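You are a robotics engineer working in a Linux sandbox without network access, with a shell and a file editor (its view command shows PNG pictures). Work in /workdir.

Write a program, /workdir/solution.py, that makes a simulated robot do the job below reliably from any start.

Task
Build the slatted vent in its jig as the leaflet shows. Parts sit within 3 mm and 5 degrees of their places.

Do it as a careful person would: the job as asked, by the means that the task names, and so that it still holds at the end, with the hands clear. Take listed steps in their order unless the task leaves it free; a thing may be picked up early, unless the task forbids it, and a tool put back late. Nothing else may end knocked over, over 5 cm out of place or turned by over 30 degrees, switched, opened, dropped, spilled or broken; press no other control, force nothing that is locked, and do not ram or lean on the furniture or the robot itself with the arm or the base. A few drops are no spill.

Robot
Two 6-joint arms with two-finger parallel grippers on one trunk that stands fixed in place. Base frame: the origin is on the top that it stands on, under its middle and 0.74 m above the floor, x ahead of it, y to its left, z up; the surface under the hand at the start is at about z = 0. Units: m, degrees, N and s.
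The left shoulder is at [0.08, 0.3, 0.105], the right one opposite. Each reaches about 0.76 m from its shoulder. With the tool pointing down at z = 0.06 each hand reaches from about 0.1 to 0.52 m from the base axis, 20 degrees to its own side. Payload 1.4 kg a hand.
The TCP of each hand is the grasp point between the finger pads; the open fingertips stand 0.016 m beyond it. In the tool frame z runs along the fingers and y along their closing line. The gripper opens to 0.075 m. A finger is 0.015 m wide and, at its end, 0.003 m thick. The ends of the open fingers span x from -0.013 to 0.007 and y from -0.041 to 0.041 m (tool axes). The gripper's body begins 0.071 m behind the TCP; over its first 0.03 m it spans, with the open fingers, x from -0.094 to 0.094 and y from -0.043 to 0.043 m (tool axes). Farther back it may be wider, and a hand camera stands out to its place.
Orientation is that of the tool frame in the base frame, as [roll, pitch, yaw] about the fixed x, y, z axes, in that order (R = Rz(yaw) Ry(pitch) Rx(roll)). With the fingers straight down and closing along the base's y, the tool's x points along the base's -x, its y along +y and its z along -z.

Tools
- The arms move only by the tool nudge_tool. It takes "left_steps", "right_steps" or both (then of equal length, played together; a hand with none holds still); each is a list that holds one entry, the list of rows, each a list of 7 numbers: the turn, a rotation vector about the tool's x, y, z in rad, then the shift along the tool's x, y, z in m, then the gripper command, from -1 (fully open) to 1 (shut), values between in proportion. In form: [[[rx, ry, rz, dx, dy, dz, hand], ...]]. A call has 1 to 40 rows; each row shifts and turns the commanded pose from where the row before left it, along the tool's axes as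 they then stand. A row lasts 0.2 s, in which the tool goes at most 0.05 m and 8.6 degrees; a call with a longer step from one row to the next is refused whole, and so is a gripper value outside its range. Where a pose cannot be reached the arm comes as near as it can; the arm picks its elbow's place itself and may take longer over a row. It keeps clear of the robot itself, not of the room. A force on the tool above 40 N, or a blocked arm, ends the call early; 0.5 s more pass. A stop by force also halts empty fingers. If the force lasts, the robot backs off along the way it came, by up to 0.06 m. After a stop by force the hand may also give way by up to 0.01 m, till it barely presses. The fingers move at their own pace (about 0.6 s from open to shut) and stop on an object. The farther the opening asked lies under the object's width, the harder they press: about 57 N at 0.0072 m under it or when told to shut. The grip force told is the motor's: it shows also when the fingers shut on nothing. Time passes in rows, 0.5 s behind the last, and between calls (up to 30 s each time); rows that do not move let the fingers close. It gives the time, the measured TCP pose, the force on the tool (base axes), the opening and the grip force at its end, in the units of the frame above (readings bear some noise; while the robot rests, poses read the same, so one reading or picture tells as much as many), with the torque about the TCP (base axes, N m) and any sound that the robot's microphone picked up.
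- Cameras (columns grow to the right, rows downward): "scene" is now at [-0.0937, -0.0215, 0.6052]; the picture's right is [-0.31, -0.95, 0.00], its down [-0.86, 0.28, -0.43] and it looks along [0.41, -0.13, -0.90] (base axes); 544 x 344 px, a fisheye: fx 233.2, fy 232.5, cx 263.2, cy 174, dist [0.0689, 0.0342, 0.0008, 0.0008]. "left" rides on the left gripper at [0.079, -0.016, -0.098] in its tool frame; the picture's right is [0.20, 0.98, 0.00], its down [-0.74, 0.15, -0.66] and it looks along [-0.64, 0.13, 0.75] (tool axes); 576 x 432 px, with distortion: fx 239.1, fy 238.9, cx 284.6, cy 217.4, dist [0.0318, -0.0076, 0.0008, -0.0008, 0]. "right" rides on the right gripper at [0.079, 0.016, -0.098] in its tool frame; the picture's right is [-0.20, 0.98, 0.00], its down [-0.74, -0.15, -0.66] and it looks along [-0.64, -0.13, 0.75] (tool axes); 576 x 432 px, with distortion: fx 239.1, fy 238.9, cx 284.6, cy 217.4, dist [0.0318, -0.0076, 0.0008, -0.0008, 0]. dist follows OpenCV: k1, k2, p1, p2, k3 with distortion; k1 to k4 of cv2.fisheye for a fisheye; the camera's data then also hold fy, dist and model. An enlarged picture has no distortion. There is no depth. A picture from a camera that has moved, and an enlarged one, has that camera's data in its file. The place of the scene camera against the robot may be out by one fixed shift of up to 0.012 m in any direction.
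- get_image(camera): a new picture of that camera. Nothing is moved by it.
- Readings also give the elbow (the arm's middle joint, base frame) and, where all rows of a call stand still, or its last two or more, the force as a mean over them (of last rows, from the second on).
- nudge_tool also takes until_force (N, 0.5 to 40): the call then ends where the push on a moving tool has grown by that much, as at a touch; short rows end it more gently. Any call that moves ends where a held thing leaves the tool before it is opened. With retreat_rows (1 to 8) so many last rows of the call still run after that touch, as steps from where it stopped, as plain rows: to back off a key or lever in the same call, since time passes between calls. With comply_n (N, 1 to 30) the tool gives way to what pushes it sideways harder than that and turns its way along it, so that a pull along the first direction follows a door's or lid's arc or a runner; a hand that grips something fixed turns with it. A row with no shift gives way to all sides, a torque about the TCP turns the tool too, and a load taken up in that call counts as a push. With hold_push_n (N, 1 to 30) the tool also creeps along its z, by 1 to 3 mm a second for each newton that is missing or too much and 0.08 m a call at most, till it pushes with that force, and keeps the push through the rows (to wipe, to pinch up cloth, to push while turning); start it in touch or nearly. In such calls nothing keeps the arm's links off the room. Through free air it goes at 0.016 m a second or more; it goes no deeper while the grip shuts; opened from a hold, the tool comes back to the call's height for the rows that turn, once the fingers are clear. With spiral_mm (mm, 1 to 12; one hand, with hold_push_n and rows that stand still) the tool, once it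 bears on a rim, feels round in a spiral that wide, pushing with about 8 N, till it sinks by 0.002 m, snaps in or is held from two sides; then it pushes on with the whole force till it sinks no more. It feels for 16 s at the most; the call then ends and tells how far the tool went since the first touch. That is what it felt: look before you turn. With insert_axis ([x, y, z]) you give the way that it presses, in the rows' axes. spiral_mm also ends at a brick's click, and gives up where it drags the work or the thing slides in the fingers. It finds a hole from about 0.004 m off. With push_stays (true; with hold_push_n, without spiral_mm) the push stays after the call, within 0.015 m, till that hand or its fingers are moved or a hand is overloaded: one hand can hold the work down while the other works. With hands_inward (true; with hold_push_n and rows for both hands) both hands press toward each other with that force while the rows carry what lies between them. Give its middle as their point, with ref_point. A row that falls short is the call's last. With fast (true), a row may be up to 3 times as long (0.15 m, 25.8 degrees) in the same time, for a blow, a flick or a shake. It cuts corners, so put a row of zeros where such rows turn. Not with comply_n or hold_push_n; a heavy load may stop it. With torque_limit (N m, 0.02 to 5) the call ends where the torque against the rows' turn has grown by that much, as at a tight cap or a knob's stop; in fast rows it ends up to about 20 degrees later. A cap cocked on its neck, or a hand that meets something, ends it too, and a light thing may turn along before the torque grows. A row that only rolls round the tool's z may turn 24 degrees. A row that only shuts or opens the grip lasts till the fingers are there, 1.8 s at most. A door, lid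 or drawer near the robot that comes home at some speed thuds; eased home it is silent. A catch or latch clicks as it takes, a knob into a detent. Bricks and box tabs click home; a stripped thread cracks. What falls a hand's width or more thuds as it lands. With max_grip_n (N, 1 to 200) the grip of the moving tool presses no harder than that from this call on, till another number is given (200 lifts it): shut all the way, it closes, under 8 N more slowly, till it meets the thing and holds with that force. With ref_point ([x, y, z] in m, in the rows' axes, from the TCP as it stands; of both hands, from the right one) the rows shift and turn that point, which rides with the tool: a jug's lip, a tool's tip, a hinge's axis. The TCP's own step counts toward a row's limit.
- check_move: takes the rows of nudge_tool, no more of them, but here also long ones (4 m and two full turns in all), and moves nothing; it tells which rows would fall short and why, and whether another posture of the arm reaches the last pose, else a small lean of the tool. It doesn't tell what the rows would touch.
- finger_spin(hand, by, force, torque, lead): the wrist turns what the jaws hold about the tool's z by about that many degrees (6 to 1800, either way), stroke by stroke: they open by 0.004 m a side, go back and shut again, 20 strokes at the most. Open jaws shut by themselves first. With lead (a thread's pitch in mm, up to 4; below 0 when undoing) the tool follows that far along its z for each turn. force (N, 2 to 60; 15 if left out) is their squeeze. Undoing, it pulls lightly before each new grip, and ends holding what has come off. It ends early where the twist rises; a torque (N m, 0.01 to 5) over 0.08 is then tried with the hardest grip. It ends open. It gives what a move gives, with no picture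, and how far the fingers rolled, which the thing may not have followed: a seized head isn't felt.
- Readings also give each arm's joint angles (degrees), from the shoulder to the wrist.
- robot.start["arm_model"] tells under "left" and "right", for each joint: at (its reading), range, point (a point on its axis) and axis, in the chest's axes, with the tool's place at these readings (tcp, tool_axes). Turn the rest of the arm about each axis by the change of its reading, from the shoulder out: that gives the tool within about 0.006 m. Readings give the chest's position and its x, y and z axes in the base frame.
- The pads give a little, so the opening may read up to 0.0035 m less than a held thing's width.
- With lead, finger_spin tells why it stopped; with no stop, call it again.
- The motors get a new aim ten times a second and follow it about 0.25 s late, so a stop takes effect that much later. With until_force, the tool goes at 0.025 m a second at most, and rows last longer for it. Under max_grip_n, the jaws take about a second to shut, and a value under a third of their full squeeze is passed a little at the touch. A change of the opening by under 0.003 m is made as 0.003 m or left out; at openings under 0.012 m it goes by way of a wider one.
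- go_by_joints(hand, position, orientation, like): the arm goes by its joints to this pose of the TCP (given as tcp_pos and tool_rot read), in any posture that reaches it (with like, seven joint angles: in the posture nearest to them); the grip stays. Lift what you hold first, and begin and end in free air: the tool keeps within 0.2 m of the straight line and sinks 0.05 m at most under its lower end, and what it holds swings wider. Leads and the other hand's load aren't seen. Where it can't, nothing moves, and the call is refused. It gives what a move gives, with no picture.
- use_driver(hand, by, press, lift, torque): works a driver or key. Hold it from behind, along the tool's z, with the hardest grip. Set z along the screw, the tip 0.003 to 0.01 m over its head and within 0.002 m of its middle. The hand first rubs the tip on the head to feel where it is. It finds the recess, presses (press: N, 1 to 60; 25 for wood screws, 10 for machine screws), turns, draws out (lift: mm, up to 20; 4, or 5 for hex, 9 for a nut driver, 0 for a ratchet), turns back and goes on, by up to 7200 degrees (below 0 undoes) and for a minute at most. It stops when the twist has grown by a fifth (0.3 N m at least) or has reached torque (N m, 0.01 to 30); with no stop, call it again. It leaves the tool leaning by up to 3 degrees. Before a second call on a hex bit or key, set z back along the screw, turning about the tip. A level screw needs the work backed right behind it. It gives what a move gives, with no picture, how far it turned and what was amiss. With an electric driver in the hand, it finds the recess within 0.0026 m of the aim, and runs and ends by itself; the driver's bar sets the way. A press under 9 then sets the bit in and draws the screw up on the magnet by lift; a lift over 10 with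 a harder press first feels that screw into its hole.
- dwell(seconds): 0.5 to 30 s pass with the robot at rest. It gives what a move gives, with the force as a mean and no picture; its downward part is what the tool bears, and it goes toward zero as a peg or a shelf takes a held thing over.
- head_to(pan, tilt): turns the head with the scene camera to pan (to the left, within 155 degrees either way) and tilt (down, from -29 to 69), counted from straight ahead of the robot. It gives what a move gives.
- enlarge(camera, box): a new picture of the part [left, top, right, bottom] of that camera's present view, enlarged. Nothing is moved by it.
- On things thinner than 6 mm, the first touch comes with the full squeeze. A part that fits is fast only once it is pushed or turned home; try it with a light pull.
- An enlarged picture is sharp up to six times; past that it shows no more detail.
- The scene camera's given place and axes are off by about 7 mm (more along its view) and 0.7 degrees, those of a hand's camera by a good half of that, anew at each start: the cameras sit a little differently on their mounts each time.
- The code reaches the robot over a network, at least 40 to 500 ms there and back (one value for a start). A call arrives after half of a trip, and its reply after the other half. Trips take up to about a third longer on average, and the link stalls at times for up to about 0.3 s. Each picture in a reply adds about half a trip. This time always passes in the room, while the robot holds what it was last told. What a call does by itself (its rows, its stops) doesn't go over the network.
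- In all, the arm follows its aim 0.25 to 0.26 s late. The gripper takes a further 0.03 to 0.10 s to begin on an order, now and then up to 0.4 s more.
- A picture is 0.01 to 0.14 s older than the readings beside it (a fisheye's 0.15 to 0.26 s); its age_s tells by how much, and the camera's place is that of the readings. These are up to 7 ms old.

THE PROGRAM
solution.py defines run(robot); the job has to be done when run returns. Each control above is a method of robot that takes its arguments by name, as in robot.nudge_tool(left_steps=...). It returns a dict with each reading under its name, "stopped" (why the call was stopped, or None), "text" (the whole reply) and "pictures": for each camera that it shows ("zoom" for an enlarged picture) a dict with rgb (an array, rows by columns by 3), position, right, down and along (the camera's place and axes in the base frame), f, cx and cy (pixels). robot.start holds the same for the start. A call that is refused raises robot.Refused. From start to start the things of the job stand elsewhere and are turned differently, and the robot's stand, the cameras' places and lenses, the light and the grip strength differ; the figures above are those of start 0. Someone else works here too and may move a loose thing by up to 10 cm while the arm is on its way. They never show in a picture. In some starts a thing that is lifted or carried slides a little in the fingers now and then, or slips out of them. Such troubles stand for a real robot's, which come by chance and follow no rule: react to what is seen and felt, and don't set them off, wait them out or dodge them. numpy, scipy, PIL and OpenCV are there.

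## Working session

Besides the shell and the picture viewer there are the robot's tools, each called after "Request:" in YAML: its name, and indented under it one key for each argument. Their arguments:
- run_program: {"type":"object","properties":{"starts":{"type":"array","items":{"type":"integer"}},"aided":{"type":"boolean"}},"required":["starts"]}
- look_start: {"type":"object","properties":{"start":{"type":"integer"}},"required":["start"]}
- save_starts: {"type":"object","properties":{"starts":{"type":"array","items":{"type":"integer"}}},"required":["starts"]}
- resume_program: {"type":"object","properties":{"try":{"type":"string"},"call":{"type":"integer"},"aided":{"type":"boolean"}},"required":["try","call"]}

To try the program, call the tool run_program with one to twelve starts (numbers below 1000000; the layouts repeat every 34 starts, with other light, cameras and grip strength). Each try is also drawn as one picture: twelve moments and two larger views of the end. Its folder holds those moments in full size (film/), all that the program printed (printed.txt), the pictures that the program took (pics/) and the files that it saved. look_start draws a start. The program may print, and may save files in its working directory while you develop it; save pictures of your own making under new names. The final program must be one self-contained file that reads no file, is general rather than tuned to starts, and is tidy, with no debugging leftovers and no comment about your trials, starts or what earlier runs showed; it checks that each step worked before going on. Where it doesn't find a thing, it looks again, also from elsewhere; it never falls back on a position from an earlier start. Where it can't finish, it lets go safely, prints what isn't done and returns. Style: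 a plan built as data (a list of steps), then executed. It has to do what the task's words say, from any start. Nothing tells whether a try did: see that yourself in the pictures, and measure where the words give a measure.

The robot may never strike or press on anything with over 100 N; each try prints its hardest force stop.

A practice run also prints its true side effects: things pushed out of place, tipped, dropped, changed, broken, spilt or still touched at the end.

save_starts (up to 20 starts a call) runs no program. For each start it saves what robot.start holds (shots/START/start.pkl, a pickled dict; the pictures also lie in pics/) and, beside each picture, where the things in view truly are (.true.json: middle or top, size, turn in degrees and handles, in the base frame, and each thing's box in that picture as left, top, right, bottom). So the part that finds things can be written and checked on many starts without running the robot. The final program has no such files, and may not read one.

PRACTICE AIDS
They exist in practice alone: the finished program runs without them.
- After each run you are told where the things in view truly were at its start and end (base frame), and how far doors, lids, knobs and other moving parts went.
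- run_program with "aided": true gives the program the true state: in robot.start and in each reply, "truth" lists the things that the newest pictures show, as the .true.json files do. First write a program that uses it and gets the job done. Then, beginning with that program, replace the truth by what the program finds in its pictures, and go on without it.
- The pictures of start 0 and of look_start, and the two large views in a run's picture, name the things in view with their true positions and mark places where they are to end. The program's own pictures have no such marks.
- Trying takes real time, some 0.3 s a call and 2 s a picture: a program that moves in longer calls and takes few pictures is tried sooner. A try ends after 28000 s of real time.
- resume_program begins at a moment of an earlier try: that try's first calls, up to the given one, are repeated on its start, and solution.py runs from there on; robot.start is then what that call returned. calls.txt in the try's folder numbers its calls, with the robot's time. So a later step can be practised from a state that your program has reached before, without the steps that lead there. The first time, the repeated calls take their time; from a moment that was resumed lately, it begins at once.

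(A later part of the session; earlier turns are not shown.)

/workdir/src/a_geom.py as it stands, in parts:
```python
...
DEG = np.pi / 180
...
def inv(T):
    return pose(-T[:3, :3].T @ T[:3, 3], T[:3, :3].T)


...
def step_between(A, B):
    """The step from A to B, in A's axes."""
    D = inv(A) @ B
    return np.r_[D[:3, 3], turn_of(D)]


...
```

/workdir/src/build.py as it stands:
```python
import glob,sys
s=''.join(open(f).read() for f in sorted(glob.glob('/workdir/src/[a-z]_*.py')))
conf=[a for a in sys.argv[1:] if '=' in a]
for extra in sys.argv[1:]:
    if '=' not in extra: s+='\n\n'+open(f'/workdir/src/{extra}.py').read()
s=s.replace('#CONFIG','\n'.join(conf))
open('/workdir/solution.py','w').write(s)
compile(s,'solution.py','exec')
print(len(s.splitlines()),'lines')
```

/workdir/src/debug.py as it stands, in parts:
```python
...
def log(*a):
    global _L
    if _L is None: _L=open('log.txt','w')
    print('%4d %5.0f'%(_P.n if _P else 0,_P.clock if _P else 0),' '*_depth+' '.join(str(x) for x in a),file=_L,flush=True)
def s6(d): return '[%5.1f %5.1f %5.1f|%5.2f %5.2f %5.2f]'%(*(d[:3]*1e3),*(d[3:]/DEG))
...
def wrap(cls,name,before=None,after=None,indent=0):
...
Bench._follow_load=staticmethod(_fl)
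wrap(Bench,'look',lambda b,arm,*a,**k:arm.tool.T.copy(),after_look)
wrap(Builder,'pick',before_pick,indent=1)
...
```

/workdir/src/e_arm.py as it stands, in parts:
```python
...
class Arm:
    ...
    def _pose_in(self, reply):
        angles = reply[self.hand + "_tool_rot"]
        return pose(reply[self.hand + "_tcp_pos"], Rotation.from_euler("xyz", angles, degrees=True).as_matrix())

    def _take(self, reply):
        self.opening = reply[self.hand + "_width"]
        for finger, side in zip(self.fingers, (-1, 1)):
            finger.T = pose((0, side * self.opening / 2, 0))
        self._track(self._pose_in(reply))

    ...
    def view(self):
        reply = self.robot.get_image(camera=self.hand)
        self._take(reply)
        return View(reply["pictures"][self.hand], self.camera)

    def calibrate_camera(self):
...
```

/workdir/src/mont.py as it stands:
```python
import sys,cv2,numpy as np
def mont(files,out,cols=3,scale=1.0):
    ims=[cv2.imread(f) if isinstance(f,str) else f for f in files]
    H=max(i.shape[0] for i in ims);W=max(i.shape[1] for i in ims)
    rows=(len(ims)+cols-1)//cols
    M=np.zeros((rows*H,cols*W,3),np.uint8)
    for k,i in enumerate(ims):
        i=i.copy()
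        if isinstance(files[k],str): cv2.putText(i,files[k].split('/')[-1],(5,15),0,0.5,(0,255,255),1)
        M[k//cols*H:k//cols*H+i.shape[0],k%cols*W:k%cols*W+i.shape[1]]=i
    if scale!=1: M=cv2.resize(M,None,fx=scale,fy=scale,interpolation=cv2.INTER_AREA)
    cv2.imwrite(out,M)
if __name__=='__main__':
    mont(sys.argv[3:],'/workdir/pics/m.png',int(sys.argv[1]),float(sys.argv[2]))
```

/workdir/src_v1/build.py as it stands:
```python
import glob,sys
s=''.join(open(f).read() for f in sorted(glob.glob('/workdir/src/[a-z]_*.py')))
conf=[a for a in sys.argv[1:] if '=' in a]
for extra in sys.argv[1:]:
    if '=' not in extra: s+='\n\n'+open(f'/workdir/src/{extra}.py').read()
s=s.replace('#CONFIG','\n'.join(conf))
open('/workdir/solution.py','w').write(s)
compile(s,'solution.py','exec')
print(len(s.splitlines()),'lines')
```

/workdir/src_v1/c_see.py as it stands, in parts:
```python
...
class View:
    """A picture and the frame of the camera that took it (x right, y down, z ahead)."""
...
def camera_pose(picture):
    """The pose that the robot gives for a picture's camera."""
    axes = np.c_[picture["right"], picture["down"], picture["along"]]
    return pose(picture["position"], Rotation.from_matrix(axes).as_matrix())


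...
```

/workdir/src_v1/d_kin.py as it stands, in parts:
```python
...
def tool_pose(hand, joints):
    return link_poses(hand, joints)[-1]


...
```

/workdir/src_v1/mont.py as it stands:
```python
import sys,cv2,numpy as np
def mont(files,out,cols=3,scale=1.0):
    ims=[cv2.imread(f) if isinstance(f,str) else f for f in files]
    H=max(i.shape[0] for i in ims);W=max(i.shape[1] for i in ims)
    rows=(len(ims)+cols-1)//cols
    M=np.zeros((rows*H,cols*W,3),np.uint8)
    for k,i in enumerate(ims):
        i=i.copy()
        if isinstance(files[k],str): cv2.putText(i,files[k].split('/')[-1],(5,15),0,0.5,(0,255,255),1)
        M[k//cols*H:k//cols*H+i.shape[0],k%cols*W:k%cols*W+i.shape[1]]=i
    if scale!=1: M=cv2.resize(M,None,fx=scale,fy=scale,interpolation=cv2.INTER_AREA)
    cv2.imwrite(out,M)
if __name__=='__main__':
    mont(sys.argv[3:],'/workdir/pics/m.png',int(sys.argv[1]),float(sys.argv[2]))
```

Request:
run_program:
  starts: [2,5,6,7]
  aided: true

```text
start 2: the program ran to its end; ended at 2 s after 2 calls; force stops 0; side effects: none; picture: runs/016_start2/film.png
truly, at the start (base frame, m): near jamb middle [0.271, 0.1, 0.023], turned 6.0 degrees; end board middle [0.509, -0.248, 0.023], turned 166.0 degrees; long facing middle [0.356, 0.204, 0.006], turned 0.0 degrees; short facing middle [0.461, -0.426, 0.006], turned 13.0 degrees; far jamb middle [0.365, 0.16, 0.023], turned 0.0 degrees; end board middle [0.473, -0.013, 0.023], turned 67.0 degrees; long facing middle [0.365, 0.364, 0.006], turned 36.0 degrees; short facing middle [0.341, -0.597, 0.006], turned -121.0 degrees; cedar slat middle [0.288, -0.317, 0.028], turned -90.0 degrees; cedar slat middle [0.288, -0.355, 0.028], turned -90.0 degrees; cedar slat middle [0.288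, -0.393, 0.028], turned -90.0 degrees; cedar slat middle [0.288, -0.431, 0.028], turned -90.0 degrees; cedar slat middle [0.288, -0.469, 0.028], turned -90.0 degrees; cedar slat middle [0.288, -0.507, 0.028], turned -90.0 degrees; dowel middle [0.465, -0.135, 0.022], turned -90.0 degrees; dowel middle [0.465, -0.173, 0.022], turned -90.0 degrees
truly, at the end (base frame, m): near jamb middle [0.271, 0.1, 0.023], turned 6.0 degrees; end board middle [0.509, -0.248, 0.023], turned 166.0 degrees; long facing middle [0.356, 0.204, 0.006], turned 0.0 degrees; short facing middle [0.461, -0.426, 0.006], turned 13.0 degrees; far jamb middle [0.365, 0.16, 0.023], turned 0.0 degrees; end board middle [0.473, -0.013, 0.023], turned 67.0 degrees; long facing middle [0.365, 0.364, 0.006], turned 36.0 degrees; short facing middle [0.341, -0.597, 0.006], turned -121.0 degrees; cedar slat middle [0.288, -0.317, 0.028], turned -90.0 degrees; cedar slat middle [0.288, -0.355, 0.028], turned -90.0 degrees; cedar slat middle [0.288, -0.393, 0.028], turned -90.0 degrees; cedar slat middle [0.288, -0.431, 0.028], turned -90.0 degrees; cedar slat middle [0.288, -0.469, 0.028], turned -90.0 degrees; cedar slat middle [0.288, -0.507, 0.028], turned -90.0 degrees; dowel middle [0.465, -0.135, 0.022], turned -90.0 degrees; dowel middle [0.465, -0.173, 0.022], turned -90.0 degrees
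FAILED None KeyError('left_width')

start 5: the program ran to its end; ended at 1 s after 2 calls; force stops 0; side effects: none; picture: runs/016_start5/film.png
truly, at the start (base frame, m): near jamb middle [0.407, 0.198, 0.023], turned -1.0 degrees; end board middle [0.443, 0.086, 0.023], turned -1.0 degrees; long facing middle [0.356, 0.339, 0.006], turned 3.0 degrees; short facing middle [0.412, -0.282, 0.006], turned 3.0 degrees; far jamb middle [0.328, 0.262, 0.023], turned 3.0 degrees; end board middle [0.518, 0.094, 0.023], turned -8.0 degrees; long facing middle [0.25, 0.44, 0.006], turned 168.0 degrees; short facing middle [0.493, -0.349, 0.006], turned -7.0 degrees; cedar slat middle [0.288, -0.217, 0.028], turned -90.0 degrees; cedar slat middle [0.288, -0.255, 0.028], turned -90.0 degrees; cedar slat middle [0.288, -0.293, 0.028], turned -90.0 degrees; cedar slat middle [0.288, -0.331, 0.028], turned -90.0 degrees; cedar slat middle [0.288, -0.369, 0.028], turned -90.0 degrees; cedar slat middle [0.288, -0.407, 0.028], turned -90.0 degrees; dowel middle [0.465, -0.035, 0.022], turned -90.0 degrees; dowel middle [0.465, -0.073, 0.022], turned -90.0 degrees
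truly, at the end (base frame, m): near jamb middle [0.407, 0.198, 0.023], turned -1.0 degrees; end board middle [0.443, 0.086, 0.023], turned -1.0 degrees; long facing middle [0.356, 0.339, 0.006], turned 3.0 degrees; short facing middle [0.412, -0.282, 0.006], turned 3.0 degrees; far jamb middle [0.328, 0.262, 0.023], turned 3.0 degrees; end board middle [0.518, 0.094, 0.023], turned -8.0 degrees; long facing middle [0.25, 0.44, 0.006], turned 168.0 degrees; short facing middle [0.493, -0.349, 0.006], turned -7.0 degrees; cedar slat middle [0.288, -0.217, 0.028], turned -90.0 degrees; cedar slat middle [0.288, -0.255, 0.028], turned -90.0 degrees; cedar slat middle [0.288, -0.293, 0.028], turned -90.0 degrees; cedar slat middle [0.288, -0.331, 0.028], turned -90.0 degrees; cedar slat middle [0.288, -0.369, 0.028], turned -90.0 degrees; cedar slat middle [0.288, -0.407, 0.028], turned -90.0 degrees; dowel middle [0.465, -0.035, 0.022], turned -90.0 degrees; dowel middle [0.465, -0.073, 0.022], turned -90.0 degrees
FAILED None KeyError('left_width')

start 6: the program ran to its end; ended at 2 s after 2 calls; force stops 0; side effects: none; picture: runs/016_start6/film.png
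truly, at the start (base frame, m): near jamb middle [0.34, 0.142, 0.023], turned -177.0 degrees; end board middle [0.516, 0.024, 0.023], turned 143.0 degrees; long facing middle [0.371, 0.271, 0.006], turned 177.0 degrees; short facing middle [0.416, -0.365, 0.006], turned -1.0 degrees; far jamb middle [0.355, 0.199, 0.023], turned 4.0 degrees; end board middle [0.429, -0.173, 0.023], turned -177.0 degrees; long facing middle [0.379, 0.394, 0.006], turned -5.0 degrees; short facing middle [0.497, -0.398, 0.006], turned 11.0 degrees; cedar slat middle [0.288, -0.267, 0.028], turned -90.0 degrees; cedar slat middle [0.288, -0.305, 0.028], turned -90.0 degrees; cedar slat middle [0.288, -0.343, 0.028], turned -90.0 degrees; cedar slat middle [0.288, -0.381, 0.028], turned -90.0 degrees; cedar slat middle [0.288, -0.419, 0.028], turned -90.0 degrees; cedar slat middle [0.288, -0.457, 0.028], turned -90.0 degrees; dowel middle [0.465, -0.085, 0.022], turned -90.0 degrees; dowel middle [0.465, -0.123, 0.022], turned -90.0 degrees
truly, at the end (base frame, m): near jamb middle [0.34, 0.142, 0.023], turned -177.0 degrees; end board middle [0.516, 0.024, 0.023], turned 143.0 degrees; long facing middle [0.371, 0.271, 0.006], turned 177.0 degrees; short facing middle [0.416, -0.365, 0.006], turned -1.0 degrees; far jamb middle [0.355, 0.199, 0.023], turned 4.0 degrees; end board middle [0.429, -0.173, 0.023], turned -177.0 degrees; long facing middle [0.379, 0.394, 0.006], turned -5.0 degrees; short facing middle [0.497, -0.398, 0.006], turned 11.0 degrees; cedar slat middle [0.288, -0.267, 0.028], turned -90.0 degrees; cedar slat middle [0.288, -0.305, 0.028], turned -90.0 degrees; cedar slat middle [0.288, -0.343, 0.028], turned -90.0 degrees; cedar slat middle [0.288, -0.381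, 0.028], turned -90.0 degrees; cedar slat middle [0.288, -0.419, 0.028], turned -90.0 degrees; cedar slat middle [0.288, -0.457, 0.028], turned -90.0 degrees; dowel middle [0.465, -0.085, 0.022], turned -90.0 degrees; dowel middle [0.465, -0.123, 0.022], turned -90.0 degrees
FAILED None KeyError('left_width')

start 7: the program ran to its end; ended at 2 s after 2 calls; force stops 0; side effects: none; picture: runs/016_start7/film.png
truly, at the start (base frame, m): near jamb middle [0.392, 0.195, 0.023], turned -5.0 degrees; end board middle [0.451, 0.087, 0.023], turned 1.0 degrees; long facing middle [0.357, 0.317, 0.006], turned -4.0 degrees; far jamb middle [0.307, 0.258, 0.023], turned 3.0 degrees; end board middle [0.517, 0.026, 0.023], turned -171.0 degrees; long facing middle [0.395, 0.493, 0.006], turned -18.0 degrees; short facing middle [0.504, -0.287, 0.006], turned -160.0 degrees; cedar slat middle [0.288, -0.217, 0.028], turned -90.0 degrees; cedar slat middle [0.288, -0.255, 0.028], turned -90.0 degrees; cedar slat middle [0.288, -0.293, 0.028], turned -90.0 degrees; cedar slat middle [0.288, -0.331, 0.028], turned -90.0 degrees; cedar slat middle [0.288, -0.369, 0.028], turned -90.0 degrees; cedar slat middle [0.288, -0.407, 0.028], turned -90.0 degrees; dowel middle [0.465, -0.035, 0.022], turned -90.0 degrees; dowel middle [0.465, -0.073, 0.022], turned -90.0 degrees; dowel middle [0.465, -0.111, 0.022], turned -90.0 degrees
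truly, at the end (base frame, m): near jamb middle [0.392, 0.195, 0.023], turned -5.0 degrees; end board middle [0.451, 0.087, 0.023], turned 1.0 degrees; long facing middle [0.357, 0.317, 0.006], turned -4.0 degrees; far jamb middle [0.307, 0.258, 0.023], turned 3.0 degrees; end board middle [0.517, 0.026, 0.023], turned -171.0 degrees; long facing middle [0.395, 0.493, 0.006], turned -18.0 degrees; short facing middle [0.504, -0.287, 0.006], turned -160.0 degrees; cedar slat middle [0.288, -0.217, 0.028], turned -90.0 degrees; cedar slat middle [0.288, -0.255, 0.028], turned -90.0 degrees; cedar slat middle [0.288, -0.293, 0.028], turned -90.0 degrees; cedar slat middle [0.288, -0.331, 0.028], turned -90.0 degrees; cedar slat middle [0.288, -0.369, 0.028], turned -90.0 degrees; cedar slat middle [0.288, -0.407, 0.028], turned -90.0 degrees; dowel middle [0.465, -0.035, 0.022], turned -90.0 degrees; dowel middle [0.465, -0.073, 0.022], turned -90.0 degrees; dowel middle [0.465, -0.111, 0.022], turned -90.0 degrees
FAILED None KeyError('left_width')
```

```bash
cd /workdir && python3 - <<'E'
def sub(f,a,b,n=1):
    s=open(f).read(); assert s.count(a)>=1,(f,a); open(f,'w').write(s.replace(a,b) if n==0 else s.replace(a,b,n))
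sub('src/e_arm.py','''        reply = self.robot.get_image(camera=self.hand)
        self._take(reply)
        return View(reply["pictures"][self.hand], self.camera)
''','''        return View(self.robot.get_image(camera=self.hand)["pictures"][self.hand], self.camera)
''')
sub('src/debug.py',"wrap(Bench,'look',",'''def after_view(a,c,v):
    st=_P.start; m=inv(a._pose_in(st))@camera_pose(st['pictures'][a.hand])
    T=camera_pose(v.lens)@inv(m); R=tool_pose(a.hand,a.joints); d=np.r_[T[:3,3]-R[:3,3],step_between(R,T)[3:]]
    if np.abs(d[3:]).max()>0.17*DEG: log('DRIFT',s6(d))
wrap(Arm,'view',None,after_view)
wrap(Bench,'look',''')
sub('sm',"'SLID','LOW')","'SLID','LOW','DRIFT')")
E
python3 src/build.py debug
```

```text
1860 lines
```

Request:
run_program:
  starts: [2,5,6]
  aided: true

```text
start 2: the program ran to its end; ended at 1038 s after 620 calls; force stops 0; side effects: none; picture: runs/017_start2/film.png
truly, at the start (base frame, m): near jamb middle [0.271, 0.1, 0.023], turned 6.0 degrees; end board middle [0.509, -0.248, 0.023], turned 166.0 degrees; long facing middle [0.356, 0.204, 0.006], turned 0.0 degrees; short facing middle [0.461, -0.426, 0.006], turned 13.0 degrees; far jamb middle [0.365, 0.16, 0.023], turned 0.0 degrees; end board middle [0.473, -0.013, 0.023], turned 67.0 degrees; long facing middle [0.365, 0.364, 0.006], turned 36.0 degrees; short facing middle [0.341, -0.597, 0.006], turned -121.0 degrees; cedar slat middle [0.288, -0.317, 0.028], turned -90.0 degrees; cedar slat middle [0.288, -0.355, 0.028], turned -90.0 degrees; cedar slat middle [0.288, -0.393, 0.028], turned -90.0 degrees; cedar slat middle [0.288, -0.431, 0.028], turned -90.0 degrees; cedar slat middle [0.288, -0.469, 0.028], turned -90.0 degrees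; cedar slat middle [0.288, -0.507, 0.028], turned -90.0 degrees; dowel middle [0.465, -0.135, 0.022], turned -90.0 degrees; dowel middle [0.465, -0.173, 0.022], turned -90.0 degrees
truly, at the end (base frame, m): near jamb middle [0.243, -0.1, 0.035], turned -90.0 degrees; end board middle [0.312, 0.022, 0.035], turned 90.0 degrees; long facing middle [0.356, 0.204, 0.006], turned 0.0 degrees; short facing middle [0.461, -0.426, 0.006], turned 13.0 degrees; far jamb middle [0.381, -0.1, 0.035], turned -90.0 degrees; end board middle [0.311, -0.222, 0.035], turned 90.0 degrees; long facing middle [0.365, 0.364, 0.006], turned 36.0 degrees; short facing middle [0.341, -0.597, 0.006], turned -121.0 degrees; cedar slat middle [0.311, -0.015, 0.038], turned -90.0 degrees; cedar slat middle [0.311, -0.049, 0.038], turned -90.0 degrees; cedar slat middle [0.311, -0.083, 0.038], turned -90.0 degrees; cedar slat middle [0.311, -0.117, 0.038], turned -90.0 degrees; cedar slat middle [0.311, -0.151, 0.038], turned -90.0 degrees; cedar slat middle [0.311, -0.185, 0.038], turned -90.0 degrees; dowel middle [0.243, 0.036, 0.055], turned 120.0 degrees; dowel middle [0.38, 0.036, 0.055], turned 105.0 degrees
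far right dowel: no hand can bring the far right dowel to its place
far right dowel: no hand can bring the far right dowel to its place
far right dowel: no hand can bring the far right dowel to its place
far right dowel: no hand can bring the far right dowel to its place
FAILED far right dowel Setback('the far right dowel could not be seated')

start 5: the program ran to its end; ended at 1185 s after 816 calls; force stops 0; side effects: none; picture: runs/017_start5/film.png
truly, at the start (base frame, m): near jamb middle [0.407, 0.198, 0.023], turned -1.0 degrees; end board middle [0.443, 0.086, 0.023], turned -1.0 degrees; long facing middle [0.356, 0.339, 0.006], turned 3.0 degrees; short facing middle [0.412, -0.282, 0.006], turned 3.0 degrees; far jamb middle [0.328, 0.262, 0.023], turned 3.0 degrees; end board middle [0.518, 0.094, 0.023], turned -8.0 degrees; long facing middle [0.25, 0.44, 0.006], turned 168.0 degrees; short facing middle [0.493, -0.349, 0.006], turned -7.0 degrees; cedar slat middle [0.288, -0.217, 0.028], turned -90.0 degrees; cedar slat middle [0.288, -0.255, 0.028], turned -90.0 degrees; cedar slat middle [0.288, -0.293, 0.028], turned -90.0 degrees; cedar slat middle [0.288, -0.331, 0.028], turned -90.0 degrees; cedar slat middle [0.288, -0.369, 0.028], turned -90.0 degrees; cedar slat middle [0.288, -0.407, 0.028], turned -90.0 degrees; dowel middle [0.465, -0.035, 0.022], turned -90.0 degrees; dowel middle [0.465, -0.073, 0.022], turned -90.0 degrees
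truly, at the end (base frame, m): near jamb middle [0.243, 0.0, 0.035], turned -90.0 degrees; end board middle [0.312, 0.122, 0.035], turned 90.0 degrees; long facing middle [0.381, 0.0, 0.064], turned -90.0 degrees; short facing middle [0.311, -0.137, 0.068], turned -90.0 degrees; far jamb middle [0.381, 0.0, 0.035], turned -90.0 degrees; end board middle [0.312, -0.122, 0.035], turned 90.0 degrees; long facing middle [0.243, -0.001, 0.064], turned 90.0 degrees; short facing middle [0.313, 0.136, 0.064], turned 90.0 degrees; cedar slat middle [0.312, 0.085, 0.038], turned -90.0 degrees; cedar slat middle [0.312, 0.051, 0.038], turned -90.0 degrees; cedar slat middle [0.312, 0.017, 0.038], turned -90.0 degrees; cedar slat middle [0.312, -0.017, 0.038], turned -90.0 degrees; cedar slat middle [0.312, -0.051, 0.038], turned -90.0 degrees; cedar slat middle [0.312, -0.085, 0.038], turned -90.0 degrees; dowel middle [0.38, -0.137, 0.055], turned -101.0 degrees; dowel middle [0.243, -0.137, 0.055], turned -169.0 degrees

start 6: the program ran to its end; ended at 46 s after 23 calls; force stops 0; side effects: none; picture: runs/017_start6/film.png
truly, at the start (base frame, m): near jamb middle [0.34, 0.142, 0.023], turned -177.0 degrees; end board middle [0.516, 0.024, 0.023], turned 143.0 degrees; long facing middle [0.371, 0.271, 0.006], turned 177.0 degrees; short facing middle [0.416, -0.365, 0.006], turned -1.0 degrees; far jamb middle [0.355, 0.199, 0.023], turned 4.0 degrees; end board middle [0.429, -0.173, 0.023], turned -177.0 degrees; long facing middle [0.379, 0.394, 0.006], turned -5.0 degrees; short facing middle [0.497, -0.398, 0.006], turned 11.0 degrees; cedar slat middle [0.288, -0.267, 0.028], turned -90.0 degrees; cedar slat middle [0.288, -0.305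, 0.028], turned -90.0 degrees; cedar slat middle [0.288, -0.343, 0.028], turned -90.0 degrees; cedar slat middle [0.288, -0.381, 0.028], turned -90.0 degrees; cedar slat middle [0.288, -0.419, 0.028], turned -90.0 degrees; cedar slat middle [0.288, -0.457, 0.028], turned -90.0 degrees; dowel middle [0.465, -0.085, 0.022], turned -90.0 degrees; dowel middle [0.465, -0.123, 0.022], turned -90.0 degrees
truly, at the end (base frame, m): near jamb middle [0.34, 0.142, 0.023], turned -177.0 degrees; end board middle [0.516, 0.024, 0.023], turned 143.0 degrees; long facing middle [0.371, 0.271, 0.006], turned 177.0 degrees; short facing middle [0.416, -0.365, 0.006], turned -1.0 degrees; far jamb middle [0.355, 0.199, 0.023], turned 4.0 degrees; end board middle [0.429, -0.173, 0.023], turned -177.0 degrees; long facing middle [0.379, 0.394, 0.006], turned -5.0 degrees; short facing middle [0.497, -0.398, 0.006], turned 11.0 degrees; cedar slat middle [0.288, -0.267, 0.028], turned -90.0 degrees; cedar slat middle [0.288, -0.305, 0.028], turned -90.0 degrees; cedar slat middle [0.288, -0.343, 0.028], turned -90.0 degrees; cedar slat middle [0.288, -0.381, 0.028], turned -90.0 degrees; cedar slat middle [0.288, -0.419, 0.028], turned -90.0 degrees; cedar slat middle [0.288, -0.457, 0.028], turned -90.0 degrees
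FAILED None Setback('the dowel block is not to be seen')
```

```bash
cd /workdir; ./sm 017; ls -la --time-style=full-iso runs/017*/log.txt
```

```text
017_start2
   23 near jamb          85s look 15 set 3 low 2 wig 1 [ 0.0 0.2 0.6|-0.04 -1.06 -0.12] 
   62 far jamb          154s look 33 set15 low 4 wig 6 [ -0.2 0.1 -0.5|-0.05 -0.53 -0.09] 
  159 left end board    113s look 22 set 7 low 2 wig 2 [ -1.1 0.0 3.0|-0.18 0.35 -0.13] 
  222 right end board    59s look 14 set 2 low 2 wig 1 [ -0.8 0.2 -0.1|-0.16 0.38 0.11] SLID [ 3.3 -0.2 0.3| 0.13 -2.08 0.14]
  259 slat 1             72s look 16 set 4 low 2 wig 1 [ -0.6 0.3 0.4|-0.03 0.41 -0.17] 
  304 slat 2             67s look 16 set 6 low 2 wig 0 [ -0.8 0.3 -0.1| 0.14 0.10 0.02] 
  348 slat 3             53s look 12 set 2 low 2 wig 0 [ -0.3 0.4 -0.0| 0.19 0.42 -0.00] 
  380 slat 4             50s look 11 set 1 low 2 wig 0 [ -0.4 0.4 -0.0| 0.15 0.14 0.07] 
  410 slat 5            104s look 21 set 7 low 3 wig 3 [ -0.1 0.0 -0.5| 0.19 0.14 -0.04] SLID [ -0.3 -0.1 -2.8| 0.15 -2.39 0.10] | SLID [ 0.7 0.2 1.9|-0.55 1.75 -0.00]
  470 slat 6             52s look 12 set 2 low 2 wig 0 [ -0.0 -20.3 17.2| 0.41 -0.74 0.46] 
  503 near left dowel    54s look 12 set 2 low 2 wig 0 [ -0.4 0.1 0.1|-0.04 0.04 0.00] 
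  534 far left dowel     58s look 13 set 3 low 2 wig 0 [ -1.1 0.3 0.9| 0.03 -0.08 -0.00] DRIFT [ -1.1 1.5 -0.4| 0.30 0.03 -0.01]
  568 near right dowel   53s look 13 set 2 low 2 wig 0 [ -0.1 -0.2 0.2| 0.05 -0.01 -0.00] 
  603 far right dowel     9s look  0 set 0 low 0 wig 0  SURVEY missing {'dowel': 1} jig [317.03 -99.46] | SURVEY missing {'dowel': 1} jig [317.03 -99.46] | SURVEY missing {'dowel': 1} jig [317.03 -99.46] | SURVEY missing {'dowel': 1} jig [317.03 -99.46] | SETBACK the far right dowel co
620  1029 END real 715s
017_start5
   23 near jamb          78s look 18 set 7 low 2 wig 0 [ 0.1 0.1 0.1|-0.25 -0.96 -0.18] 
   70 far jamb           66s look 17 set 6 low 2 wig 2 [ -0.3 0.2 -0.1| 0.14 -0.41 0.02] 
  117 left end board     47s look 14 set 4 low 2 wig 0 [ -0.8 0.5 2.1| 0.09 -0.27 0.34] 
  155 right end board    63s look 16 set 6 low 2 wig 0 [ -0.4 -0.3 -0.0|-1.40 0.01 -0.44] 
  198 slat 1             74s look 15 set 3 low 2 wig 0 [ -1.8 -0.3 0.1|-0.02 -0.15 -0.31] 
  240 slat 2             48s look 13 set 3 low 2 wig 0 [ -1.7 -0.3 0.5|-0.55 -0.05 -0.14] 
  275 slat 3             48s look 13 set 3 low 2 wig 0 [ -0.7 0.3 0.0| 0.31 0.25 0.03] 
  311 slat 4             51s look 14 set 4 low 2 wig 0 [ -0.1 0.1 0.2| 0.17 -0.03 0.03] SLID [ 0.7 -1.0 1.3|-2.08 -1.40 -0.04]
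  349 slat 5             51s look 14 set 4 low 2 wig 0 [ -0.0 0.0 -0.3| 0.22 -0.07 0.01] 
  387 slat 6             59s look 17 set 7 low 2 wig 0 [ 0.6 -0.3 -0.2| 0.32 0.05 -0.00] 
  434 near left dowel    65s look 18 set 7 low 2 wig 1 [ -0.5 -0.3 0.3|-0.08 0.01 -0.00] 
  483 far left dowel     73s look 17 set 7 low 2 wig 0 [ -0.7 0.3 0.7| 0.08 -0.13 0.00] 
  532 near right dowel   62s look 13 set 3 low 2 wig 0 [ -0.5 -0.3 0.5| 0.03 -0.01 0.00] 
  569 far right dowel    42s look 12 set 2 low 2 wig 0 [ 0.2 -0.4 -0.1| 0.02 0.08 -0.00] 
  601 near long facing   68s look 17 set 7 low 2 wig 0 [ -0.3 -0.6 -0.1|-0.11 -0.08 0.08] 
  649 far long facing    50s look 15 set 5 low 2 wig 0 [ 0.0 0.1 -0.2|-0.20 -0.05 0.15] 
  689 left short facing  89s look 18 set 4 low 2 wig 3 [ 0.2 -0.2 -1.2| 0.09 -0.04 0.36] SLID [ 0.1 -0.0 -0.6|-0.02 -4.68 0.08]
  742 right short facing 109s look 25 set 9 low 3 wig 4 [ -0.3 -0.4 5.5| 0.11 0.57 0.38] SLID [ 0.0 -0.1 0.0|-0.08 2.08 0.09] | SLID [ -0.0 -0.0 0.3|-0.02 3.09 -0.01]
816  1185 END real 903s
017_start6
23    44 END real 27s
-rw-r--r-- 1 agent agent 60863 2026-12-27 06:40:12.208205731 +0000 runs/017_start2/log.txt
-rw-r--r-- 1 agent agent 81733 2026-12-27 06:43:20.878064659 +0000 runs/017_start5/log.txt
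-rw-r--r-- 1 agent agent  1294 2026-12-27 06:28:44.676180602 +0000 runs/017_start6/log.txt
```

```bash
cd /workdir && ls runs/017_start6/pics; python3 src/mont.py 2 1 runs/017_start6/pics/*zoom*.png; ./lg 017_start2 "STEP near right dowel" 45 200 | cut -c1-210
```

```text
000_left.json
000_left.png
000_right.json
000_right.png
000_scene.json
000_scene.png
002_left.json
002_left.png
004_left.json
004_left.png
006_left.json
006_left.png
012_right.json
012_right.png
014_right.json
014_right.png
016_right.json
016_right.png
023_scene.json
023_scene.png
024_zoom.json
024_zoom.png
025_zoom.json
025_zoom.png
026_zoom.json
026_zoom.png
027_zoom.json
027_zoom.png
568 967 ==== STEP near right dowel real 667s
568 967 PICK dowel right at [472. -210. 22.] cost 0.0 lean 0 off 0 tilt 0 open 28 short 0 
569 974 go r n 3 miss [0.14 -0.63 0.46 -0.28 0.31 0.22]
570 974 look r inn [-1.4 0.9 -1.8|-0.10 -0.53 -0.02] sup 0.75/253 part 0.41/49 [-13.6 -4.2 -79.2|-1.65 6.35 0.16] est-true [85.9 -247.5 -32.9] y105.0 t0
571 977 go r n 1 miss [-0. 0.11 -0.21 0.14 0.27 -0.03]
572 977 look r inn [-0.5 0.2 0.5|0.03 0.05 0.09] sup 0.75/236 part 0.47/46 [-6.5 -0.0 -22.2|-0.53 2.98 0.06] est-true [85.6 -247.4 -33. ] y105.0 t0
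573 981 lower 22.6 mm, short 0.3 others [-0.05 3.26 0.32 -0.15 -0.09 -0.03] F[-5. -1. -0.]
574 981 look r inn [-0.5 0.8 -0.6|0.27 -0.16 -0.01] sup 0.73/255 part 0.56/48 [-0.9 0.3 0.6|-0.11 -0.01 0.11] est-true [85.6 -247.4 -33. ] y105.0 t0
575 983 opening 0.0 -> 6.4 F[-4. -1. -0.]
576 983 look r inn [0.1 0.3 -0.1|0.02 0.03 -0.00] sup 0.76/226 held 0.65/17 [-0.9 -0.1 0.7|0.04 0.04 0.00] est-true [85.5 -247.7 -32.8] y105.0 t0
577 987 follow miss [0.02 0.77 -0.5 0.48 0.02 -0. ] F[6. 1. 2.]
578 987 look r inn [0.3 -0.1 0.6|-0.07 0.16 0.06] sup 0.83/253 held 0.78/28 [-1.0 0.1 0.7|0.11 0.29 -0.00] est-true [86.1 -247.4 38.2] y105.0 t0
578 987 INSERT
579 993 go r n 3 miss [0.04 0.76 -0.56 0.25 0.04 0.04]
580 993 look r inn [-1.2 -0.1 0.8|0.53 0.01 0.05] sup 0.56/671 held 0.80/32 [-1.2 0.1 0.7|0.22 0.49 -0.00] seat [0.1 -0.6 57.5|0.29 0.86 -0.00] est-true [0.9 -273.5 57.5] y120.0 t0
581 996 go r n 1 miss [-0.01 0.35 -0.35 0.48 0.16 -0.16]
582 998 settle [0.08 0. 0. -0.2 -0.07 0.18] left [-0.1 0. 0. -0.19 -0.1 -0.11]
584 998 look r inn [0.0 -0.1 0.0|0.14 0.04 -0.01] sup 0.55/1009 held 0.62/61 [-1.0 0.1 0.5|0.32 0.46 -0.00] seat [0.2 0.0 30.0|0.09 -2.31 0.05] est-true [1.2 -273. 30. ] y120.0 t0
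585 1002 settle [-0.1 0. 0. -0.22 -0.1 -0.08] left [0.3 0. -0. 0.04 0.21 0.18]
587 1002 look r inn [-0.3 0.2 -0.2|0.06 0.04 0.02] sup 0.56/1029 held 0.65/61 [-1.0 0.1 0.7|0.42 0.45 0.00] seat [1.5 -0.2 30.7|0.44 -2.62 -0.09] est-true [2.4 -273.3 30.7] y120.0 t0
588 1006 lower 15.7 mm, short -0.3 others [0.01 5.6 0.16 -0.15 -0.07 -0.14] F[-2. -1. -0.]
590 1006 look r inn [-0.1 0.9 -0.5|-0.12 0.01 0.15] sup 0.54/894 held 0.38/38 [-1.2 0.1 0.8|0.43 0.39 0.00] seat [0.5 -0.1 14.7|-0.14 2.79 -0.09] est-true [0.6 -273.2 14.7] y120.0 t1
591 1010 follow miss [0.06 -0.77 -0.53 0.49 0.02 0.04] F[-1. 0. 1.]
593 1010 look r inn [0.0 -0.8 0.2|0.14 -0.02 -0.14] sup 0.57/886 held 0.53/12 [-1.0 0.1 0.7|0.45 0.39 0.00] seat [-0.2 0.1 2.2|0.04 -0.73 0.18] est-true [-0.6 -272.9 2.2] y120.0 t0
594 1013 follow miss [-0.06 -0.66 -0.71 0.94 0.02 -0.15] F[0. 0. 5.]
596 1013 look r inn [0.4 -0.1 -0.1|-0.05 0.03 -0.08] sup 0.57/871 held 0.68/10 [-1.0 0.1 0.8|0.46 0.43 0.00] seat [-0.2 0.2 0.1|0.09 -0.49 0.17] est-true [-0.6 -272.8 0.1] y120.0 t0
596 1013 LET_GO
598 1017 opening 18.1 -> 18.4 F[1. 1. -1.]
599 1020 follow miss [0.06 -1.09 0.5 -0.12 0.04 0.08] F[-2. -0. -2.]
601 1020 look r inn [-0.4 -0.1 0.5|0.16 -0.05 0.02] sup 0.54/1042 part 0.47/72 est-true [-0. -272.9 -0.2] y120.0 t0
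603 1020 look r inn [-0.1 0.0 -0.0|-0.02 0.01 -0.02] sup 0.54/1042 part 0.49/72 est-true [-0.3 -272.8 0.2] y120.0 t0
603 1020 SEATED near right dowel out 0.00017888046646230733 [-0.1 -0.2 0.2|0.05 -0.01 -0.00]
603 1020 ==== STEP far right dowel real 702s
603 1020 RECOVER
604 1029 go r n 3 miss [0.09 -0.56 -0.56 0.02 -0.75 0.18]
608 1029 SURVEY missing {'dowel': 1} jig [317.03 -99.46]
608 1029 RECOVER
612 1029 SURVEY missing {'dowel': 1} jig [317.03 -99.46]
612 1029 RECOVER
616 1029 SURVEY missing {'dowel': 1} jig [317.03 -99.46]
616 1029 RECOVER
620 1029 SURVEY missing {'dowel': 1} jig [317.03 -99.46]
620 1029 SETBACK the far right dowel could not be seated
620 1029 Traceback (most recent call last):
File "solution.py", line 1857, in run
```

View /workdir/pics/m.png

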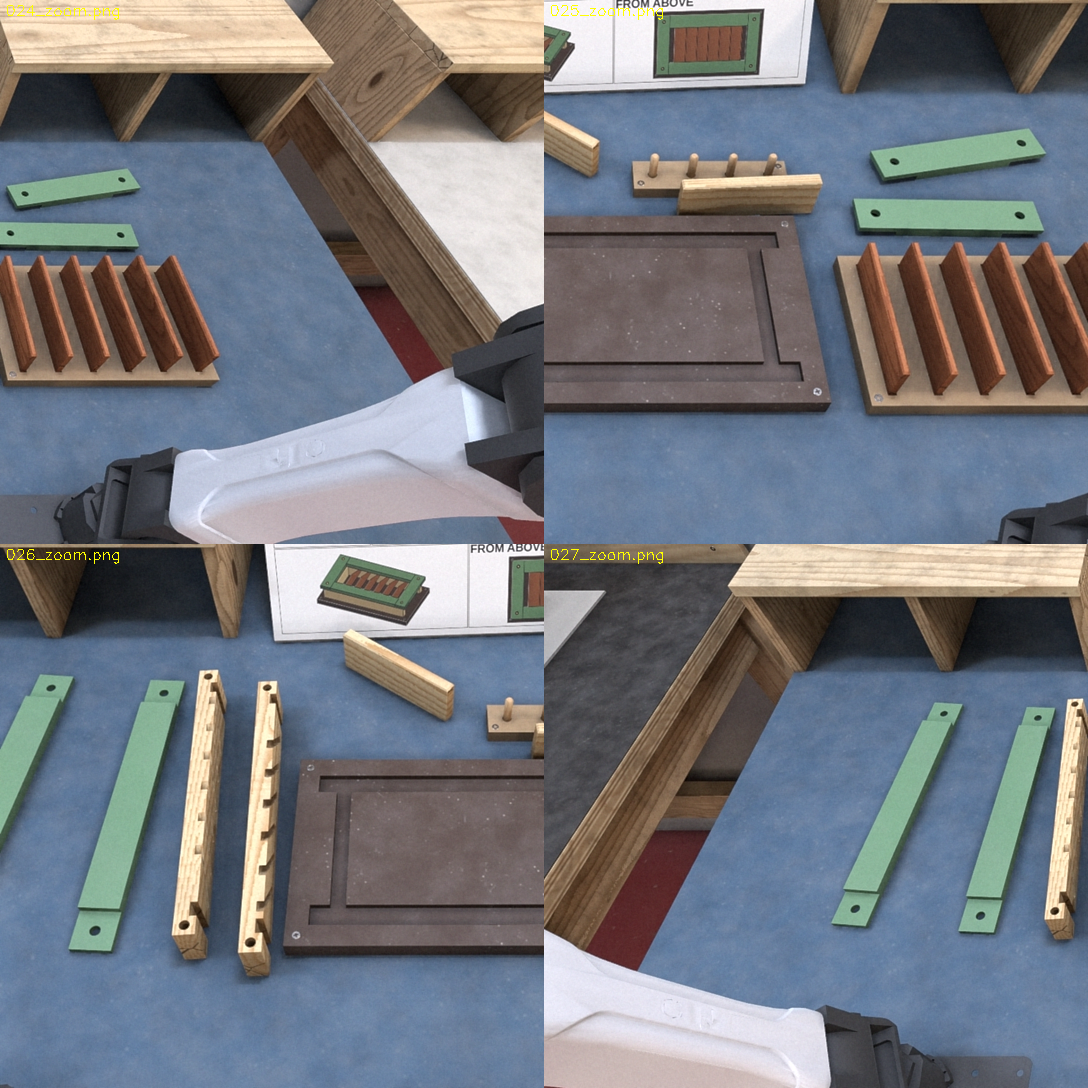

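```bash
cd /workdir && ./lg 017_start5 "STEP left short facing" 140 185 | grep -v "^[0-9]* [0-9]* settle" | sed 's/look . inn \[[^]]*\] sup [0-9./]* /L /; s/others \[[^]]*\]//; s/miss \[[^]]*\]//'
```

```text
689 987 ==== STEP left short facing real 734s
689 987 PICK short facing right at [503. -352. 6.] cost 2.4 lean -20 off 0 tilt 0 open 56 short 0 
691 999 go l n 3 
692 1008 go r n 3 
693 1008 L part 0.94/98 [-4.4 2.0 -74.6|0.35 0.82 0.03] est-true [0.3 -1.6 -0. ] y-7.0 t0
694 1010 go r n 1 
695 1010 L part 0.93/107 [-3.7 3.9 -21.3|2.77 0.87 -0.23] est-true [0.4 -1.6 -0. ] y-7.0 t0
697 1013 L part 0.93/108 [-1.9 5.2 -21.7|3.06 0.67 -0.10] est-true [0.4 -1.5 -0. ] y-7.0 t0
698 1016 lower 21.9 mm, short 4.5  F[-7. -1. 2.]
699 1016 L part 0.91/93 [-1.1 1.0 -5.3|0.86 0.08 -0.12] est-true [0.5 -1.6 -0. ] y-7.0 t0
700 1018 opening 0.0 -> 34.8 F[-4. -1. 2.]
701 1018 L held 0.90/78 [-1.2 0.0 -5.4|0.11 -0.10 -0.20] est-true [0.9 -1.8 0.2] y-7.0 t0
702 1021 follow  F[6. 0. 0.]
703 1021 L held 0.86/78 [-1.3 -0.0 -5.6|0.22 -0.20 -0.17] est-true [0.9 -1.9 0.8] y-7.0 t1
703 1021 INSERT
704 1027 go r n 3 
705 1027 L held 0.79/78 [-1.2 0.1 -5.4|0.29 -0.08 -0.16] seat [0.2 1.9 42.5|0.15 -0.23 -0.18] est-true [0.8 1.4 -1.5] y90.0 t1
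706 1031 go r n 1 
709 1032 L held 0.78/78 [-1.2 0.0 -5.4|0.41 -0.11 -0.12] seat [1.3 1.8 19.6|1.30 -0.02 -0.09] est-true [0.8 1.2 -1.4] y90.0 t1
712 1035 L held 0.77/78 [-1.3 -0.0 -5.5|0.53 -0.14 -0.11] seat [1.0 0.2 19.4|0.75 -0.32 -0.00] est-true [0.6 0.7 -1.6] y90.0 t0
715 1038 L held 0.79/78 [-1.3 0.0 -5.5|0.62 -0.15 -0.10] seat [-0.2 0.3 19.4|0.61 -0.14 0.04] est-true [0.4 0.8 -0.6] y91.0 t0
716 1041 lower 16.3 mm, short 8.1  F[-1. -0. 4.]
718 1041 L held 0.86/78 [-1.2 0.1 -5.4|0.68 -0.06 -0.12] seat [-0.5 -1.7 10.1|-0.68 0.08 -0.03] est-true [1. 0.8 -0.9] y91.0 t1
719 1048 wiggle 0.7 F[-2. -4. 1.]
721 1048 L held 0.86/76 [-1.2 -0.0 -5.4|0.71 -0.33 -0.14] seat [1.0 -1.2 3.6|-1.39 0.46 -0.17] est-true [0.4 0.3 -1.4] y91.0 t2
722 1051 follow  F[-1. -2. 1.]
724 1051 L held 0.84/76 [-1.0 -0.0 -5.5|0.61 -1.33 -0.11] seat [1.4 -0.6 4.9|0.75 0.74 -0.11] est-true [0.8 -0.2 -0.1] y91.0 t1
725 1053 follow  F[0. 0. 3.]
727 1053 L held 0.85/76 [-0.7 -0.0 -5.7|0.77 -2.88 -0.11] seat [1.5 -0.3 4.7|0.22 0.96 0.19] est-true [0.9 0.1 -0.3] y91.0 t1
728 1056 follow  F[1. 2. 4.]
729 1062 wiggle 0.7 F[0. 2. 2.]
731 1062 SLID [0.1 -0.0 -0.6|-0.02 -4.68 0.08]
731 1062 L held 0.82/81 [-0.6 -0.0 -6.3|0.73 -7.57 -0.06] seat [0.8 0.4 1.2|-0.24 2.18 0.33] est-true [-0.6 -0.4 -1.8] y91.0 t2
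732 1065 follow  F[0. 4. 4.]
733 1070 wiggle 0.7 F[-1. -7. 0.]
735 1070 L held 0.75/66 [-0.1 -0.0 -6.6|0.58 -8.47 -0.13] seat [0.6 0.0 -1.9|0.49 -0.32 0.01] est-true [-0.7 0.2 -1.9] y90.0 t0
735 1070 LET_GO
737 1074 opening 46.0 -> 46.0 F[0. -1. 0.]
738 1076 follow  F[1. 1. -0.]
740 1076 L part 0.78/104 est-true [-0.8 0.4 -0.8] y90.0 t0
742 1076 L part 0.80/98 est-true [-0.8 0.4 -1.2] y90.0 t0
742 1076 SEATED left short facing out -0.0012409025466282504 [0.2 -0.2 -1.2|0.09 -0.04 0.36]
742 1076 ==== STEP right short facing real 804s
742 1076 PICK short facing right at [422. -285. 6.] cost 0.9 lean 0 off 0 tilt 0 open 56 short 0 
743 1082 go r n 3 
744 1082 L part 0.95/91 [1.2 1.3 -78.7|0.55 -0.44 0.57] est-true [-0.3 -1.2 -0.1] y3.0 t0
745 1085 go r n 1 
746 1085 L part 0.92/95 [-0.4 4.1 -21.1|3.54 -0.00 -0.04] est-true [0.1 -1.4 -0.1] y3.0 t0
748 1088 L part 0.92/95 [-0.7 7.3 -20.8|4.16 0.35 0.20] est-true [0. -1.4 -0.1] y3.0 t0
749 1091 lower 21.1 mm, short -1.2  F[-4. -1. 1.]
750 1091 L part 0.89/89 [0.1 -0.1 1.3|0.27 -0.12 0.17] est-true [0.1 -1.4 -0.1] y3.0 t0
751 1093 opening 0.0 -> 35.1 F[-4. -2. 0.]
752 1093 L held 0.89/67 [0.1 -0.1 1.5|0.06 -0.17 0.18] est-true [0.1 -1.5 0.3] y3.0 t0
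753 1096 follow  F[-2. -2. -1.]
754 1096 L held 0.83/67 [0.1 -0.1 1.5|0.09 -0.21 0.16] est-true [-0.4 0. -0.2] y3.0 t0
754 1096 INSERT
755 1102 go r n 3 
756 1102 L held 0.89/55 [0.0 -0.0 1.8|0.10 -0.15 0.14] seat [2.4 -1.3 45.5|-0.97 0.33 0.15] est-true [-0.8 -0.3 -0.5] y-90.0 t1
757 1105 go r n 1 
760 1107 L held 0.74/134 [0.0 -0.1 1.8|0.37 -0.02 0.12] seat [1.4 0.5 16.6|0.79 -1.02 0.06] est-true [0.2 -0.4 -0.4] y-90.0 t1
763 1110 L held 0.74/134 [0.0 -0.1 1.7|0.40 -0.15 0.15] seat [0.8 -0.6 16.5|0.44 -0.97 0.01] est-true [-0.3 0.4 -0.5] y-90.0 t1
766 1112 L held 0.74/134 [0.0 -0.1 1.6|0.40 -0.15 0.13] seat [1.4 0.5 16.4|0.66 -1.10 -0.04] est-true [0.2 -0.5 -0.6] y-90.0 t1
769 1115 L held 0.74/135 [0.1 -0.1 1.6|0.41 -0.21 0.14] seat [-0.4 0.4 16.7|0.50 -0.83 -0.09] est-true [0.4 -0.6 -0.3] y-90.0 t1
772 1118 L held 0.74/134 [0.1 -0.1 1.6|0.51 -0.21 0.13] seat [-0.1 0.8 16.6|0.33 -1.11 -0.01] est-true [-0.3 -0.2 -0.4] y-90.0 t1
775 1120 L held 0.73/134 [0.0 0.0 1.7|0.53 -0.16 0.18] seat [-0.3 1.4 16.8|0.52 -1.00 0.08] est-true [0.5 0.4 -0.2] y-90.0 t1
776 1124 lower 13.8 mm, short 5.8  F[-2. -1. 6.]
778 1124 L held 0.74/144 [0.1 -0.1 1.5|0.48 -0.20 0.16] seat [-0.8 1.3 11.2|-0.19 0.36 0.10] est-true [0. 0.3 -0.8] y-90.0 t0
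779 1130 wiggle 0.7 F[-1. -0. 4.]
781 1130 L held 0.73/145 [0.0 0.0 1.6|0.38 -0.03 0.20] seat [-1.5 1.9 10.5|-0.16 1.45 0.40] est-true [0.4 -0.1 -0.5] y-90.0 t1
782 1137 wiggle 1.3 F[-2. -1. 4.]
784 1137 L held 0.75/144 [0.1 -0.1 1.5|0.37 -0.03 0.16] seat [-2.1 1.1 10.2|-0.36 1.73 0.15] est-true [0.7 0.1 0.2] y-90.0 t2
785 1140 go r n 1 
788 1142 L held 0.74/133 [0.0 -0.1 1.6|0.31 -0.07 0.16] seat [1.6 -0.0 16.0|0.51 -1.36 0.04] est-true [0.4 0. -0. ] y-90.0 t1
791 1144 L held 0.74/135 [0.0 -0.1 1.5|0.31 -0.06 0.13] seat [0.9 0.1 16.3|0.80 -1.04 -0.02] est-true [0.7 0.1 -0.7] y-90.0 t1
792 1148 lower 13.2 mm, short 1.0  F[-4. -2. 2.]
794 1148 L held 0.75/143 [0.0 -0.1 1.4|0.37 0.01 0.13] seat [-0.4 -0.5 4.5|-0.33 1.14 -0.04] est-true [0.4 -0.5 -0.5] y-90.0 t1
795 1150 follow  F[-2. -1. 2.]
797 1150 L held 0.76/142 [0.0 -0.1 1.4|0.46 0.11 0.13] seat [-0.8 -0.5 5.4|0.42 0.05 -0.05] est-true [-0. -0.5 -0.6] y-90.0 t0
798 1153 follow  F[4. 0. 6.]
800 1153 L held 0.76/141 [0.0 -0.1 1.4|0.45 0.29 0.12] seat [-0.8 -0.4 4.9|0.39 0.26 -0.04] est-true [1. -0.4 -0.1] y-90.0 t0
801 1156 follow  F[4. 1. 8.]
802 1162 wiggle 0.7 F[5. 1. 6.]
804 1162 SLID [0.0 -0.1 0.0|-0.08 2.08 0.09]
804 1162 L held 0.76/136 [-0.0 -0.2 1.5|0.33 2.58 0.15] seat [-0.9 -0.7 3.1|0.14 2.43 -0.20] est-true [0.7 -0.7 -0.9] y-90.0 t2
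805 1165 follow  F[1. -1. 7.]
806 1170 wiggle 0.7 F[1. -1. 7.]
808 1170 SLID [-0.0 -0.0 0.3|-0.02 3.09 -0.01]
808 1170 L held 0.76/137 [-0.1 -0.2 1.7|0.28 5.64 0.18] seat [-1.0 -0.7 2.9|0.70 2.36 -0.08] est-true [0.6 -0.7 -1.1] y-90.0 t2
808 1170 LET_GO
810 1174 opening 46.0 -> 46.0 F[1. -0. -1.]
811 1176 follow  F[-1. -1. -1.]
813 1176 L part 0.59/186 est-true [0.5 -1.3 -3.5] y-90.0 t3
815 1176 L part 0.62/195 est-true [0.7 -0. 1.5] y-90.0 t3
815 1176 SEATED right short facing out 0.0055283569169280716 [-0.3 -0.4 5.5|0.11 0.57 0.38]
816 1185 go r n 3 
816 1185 END real 903s
```

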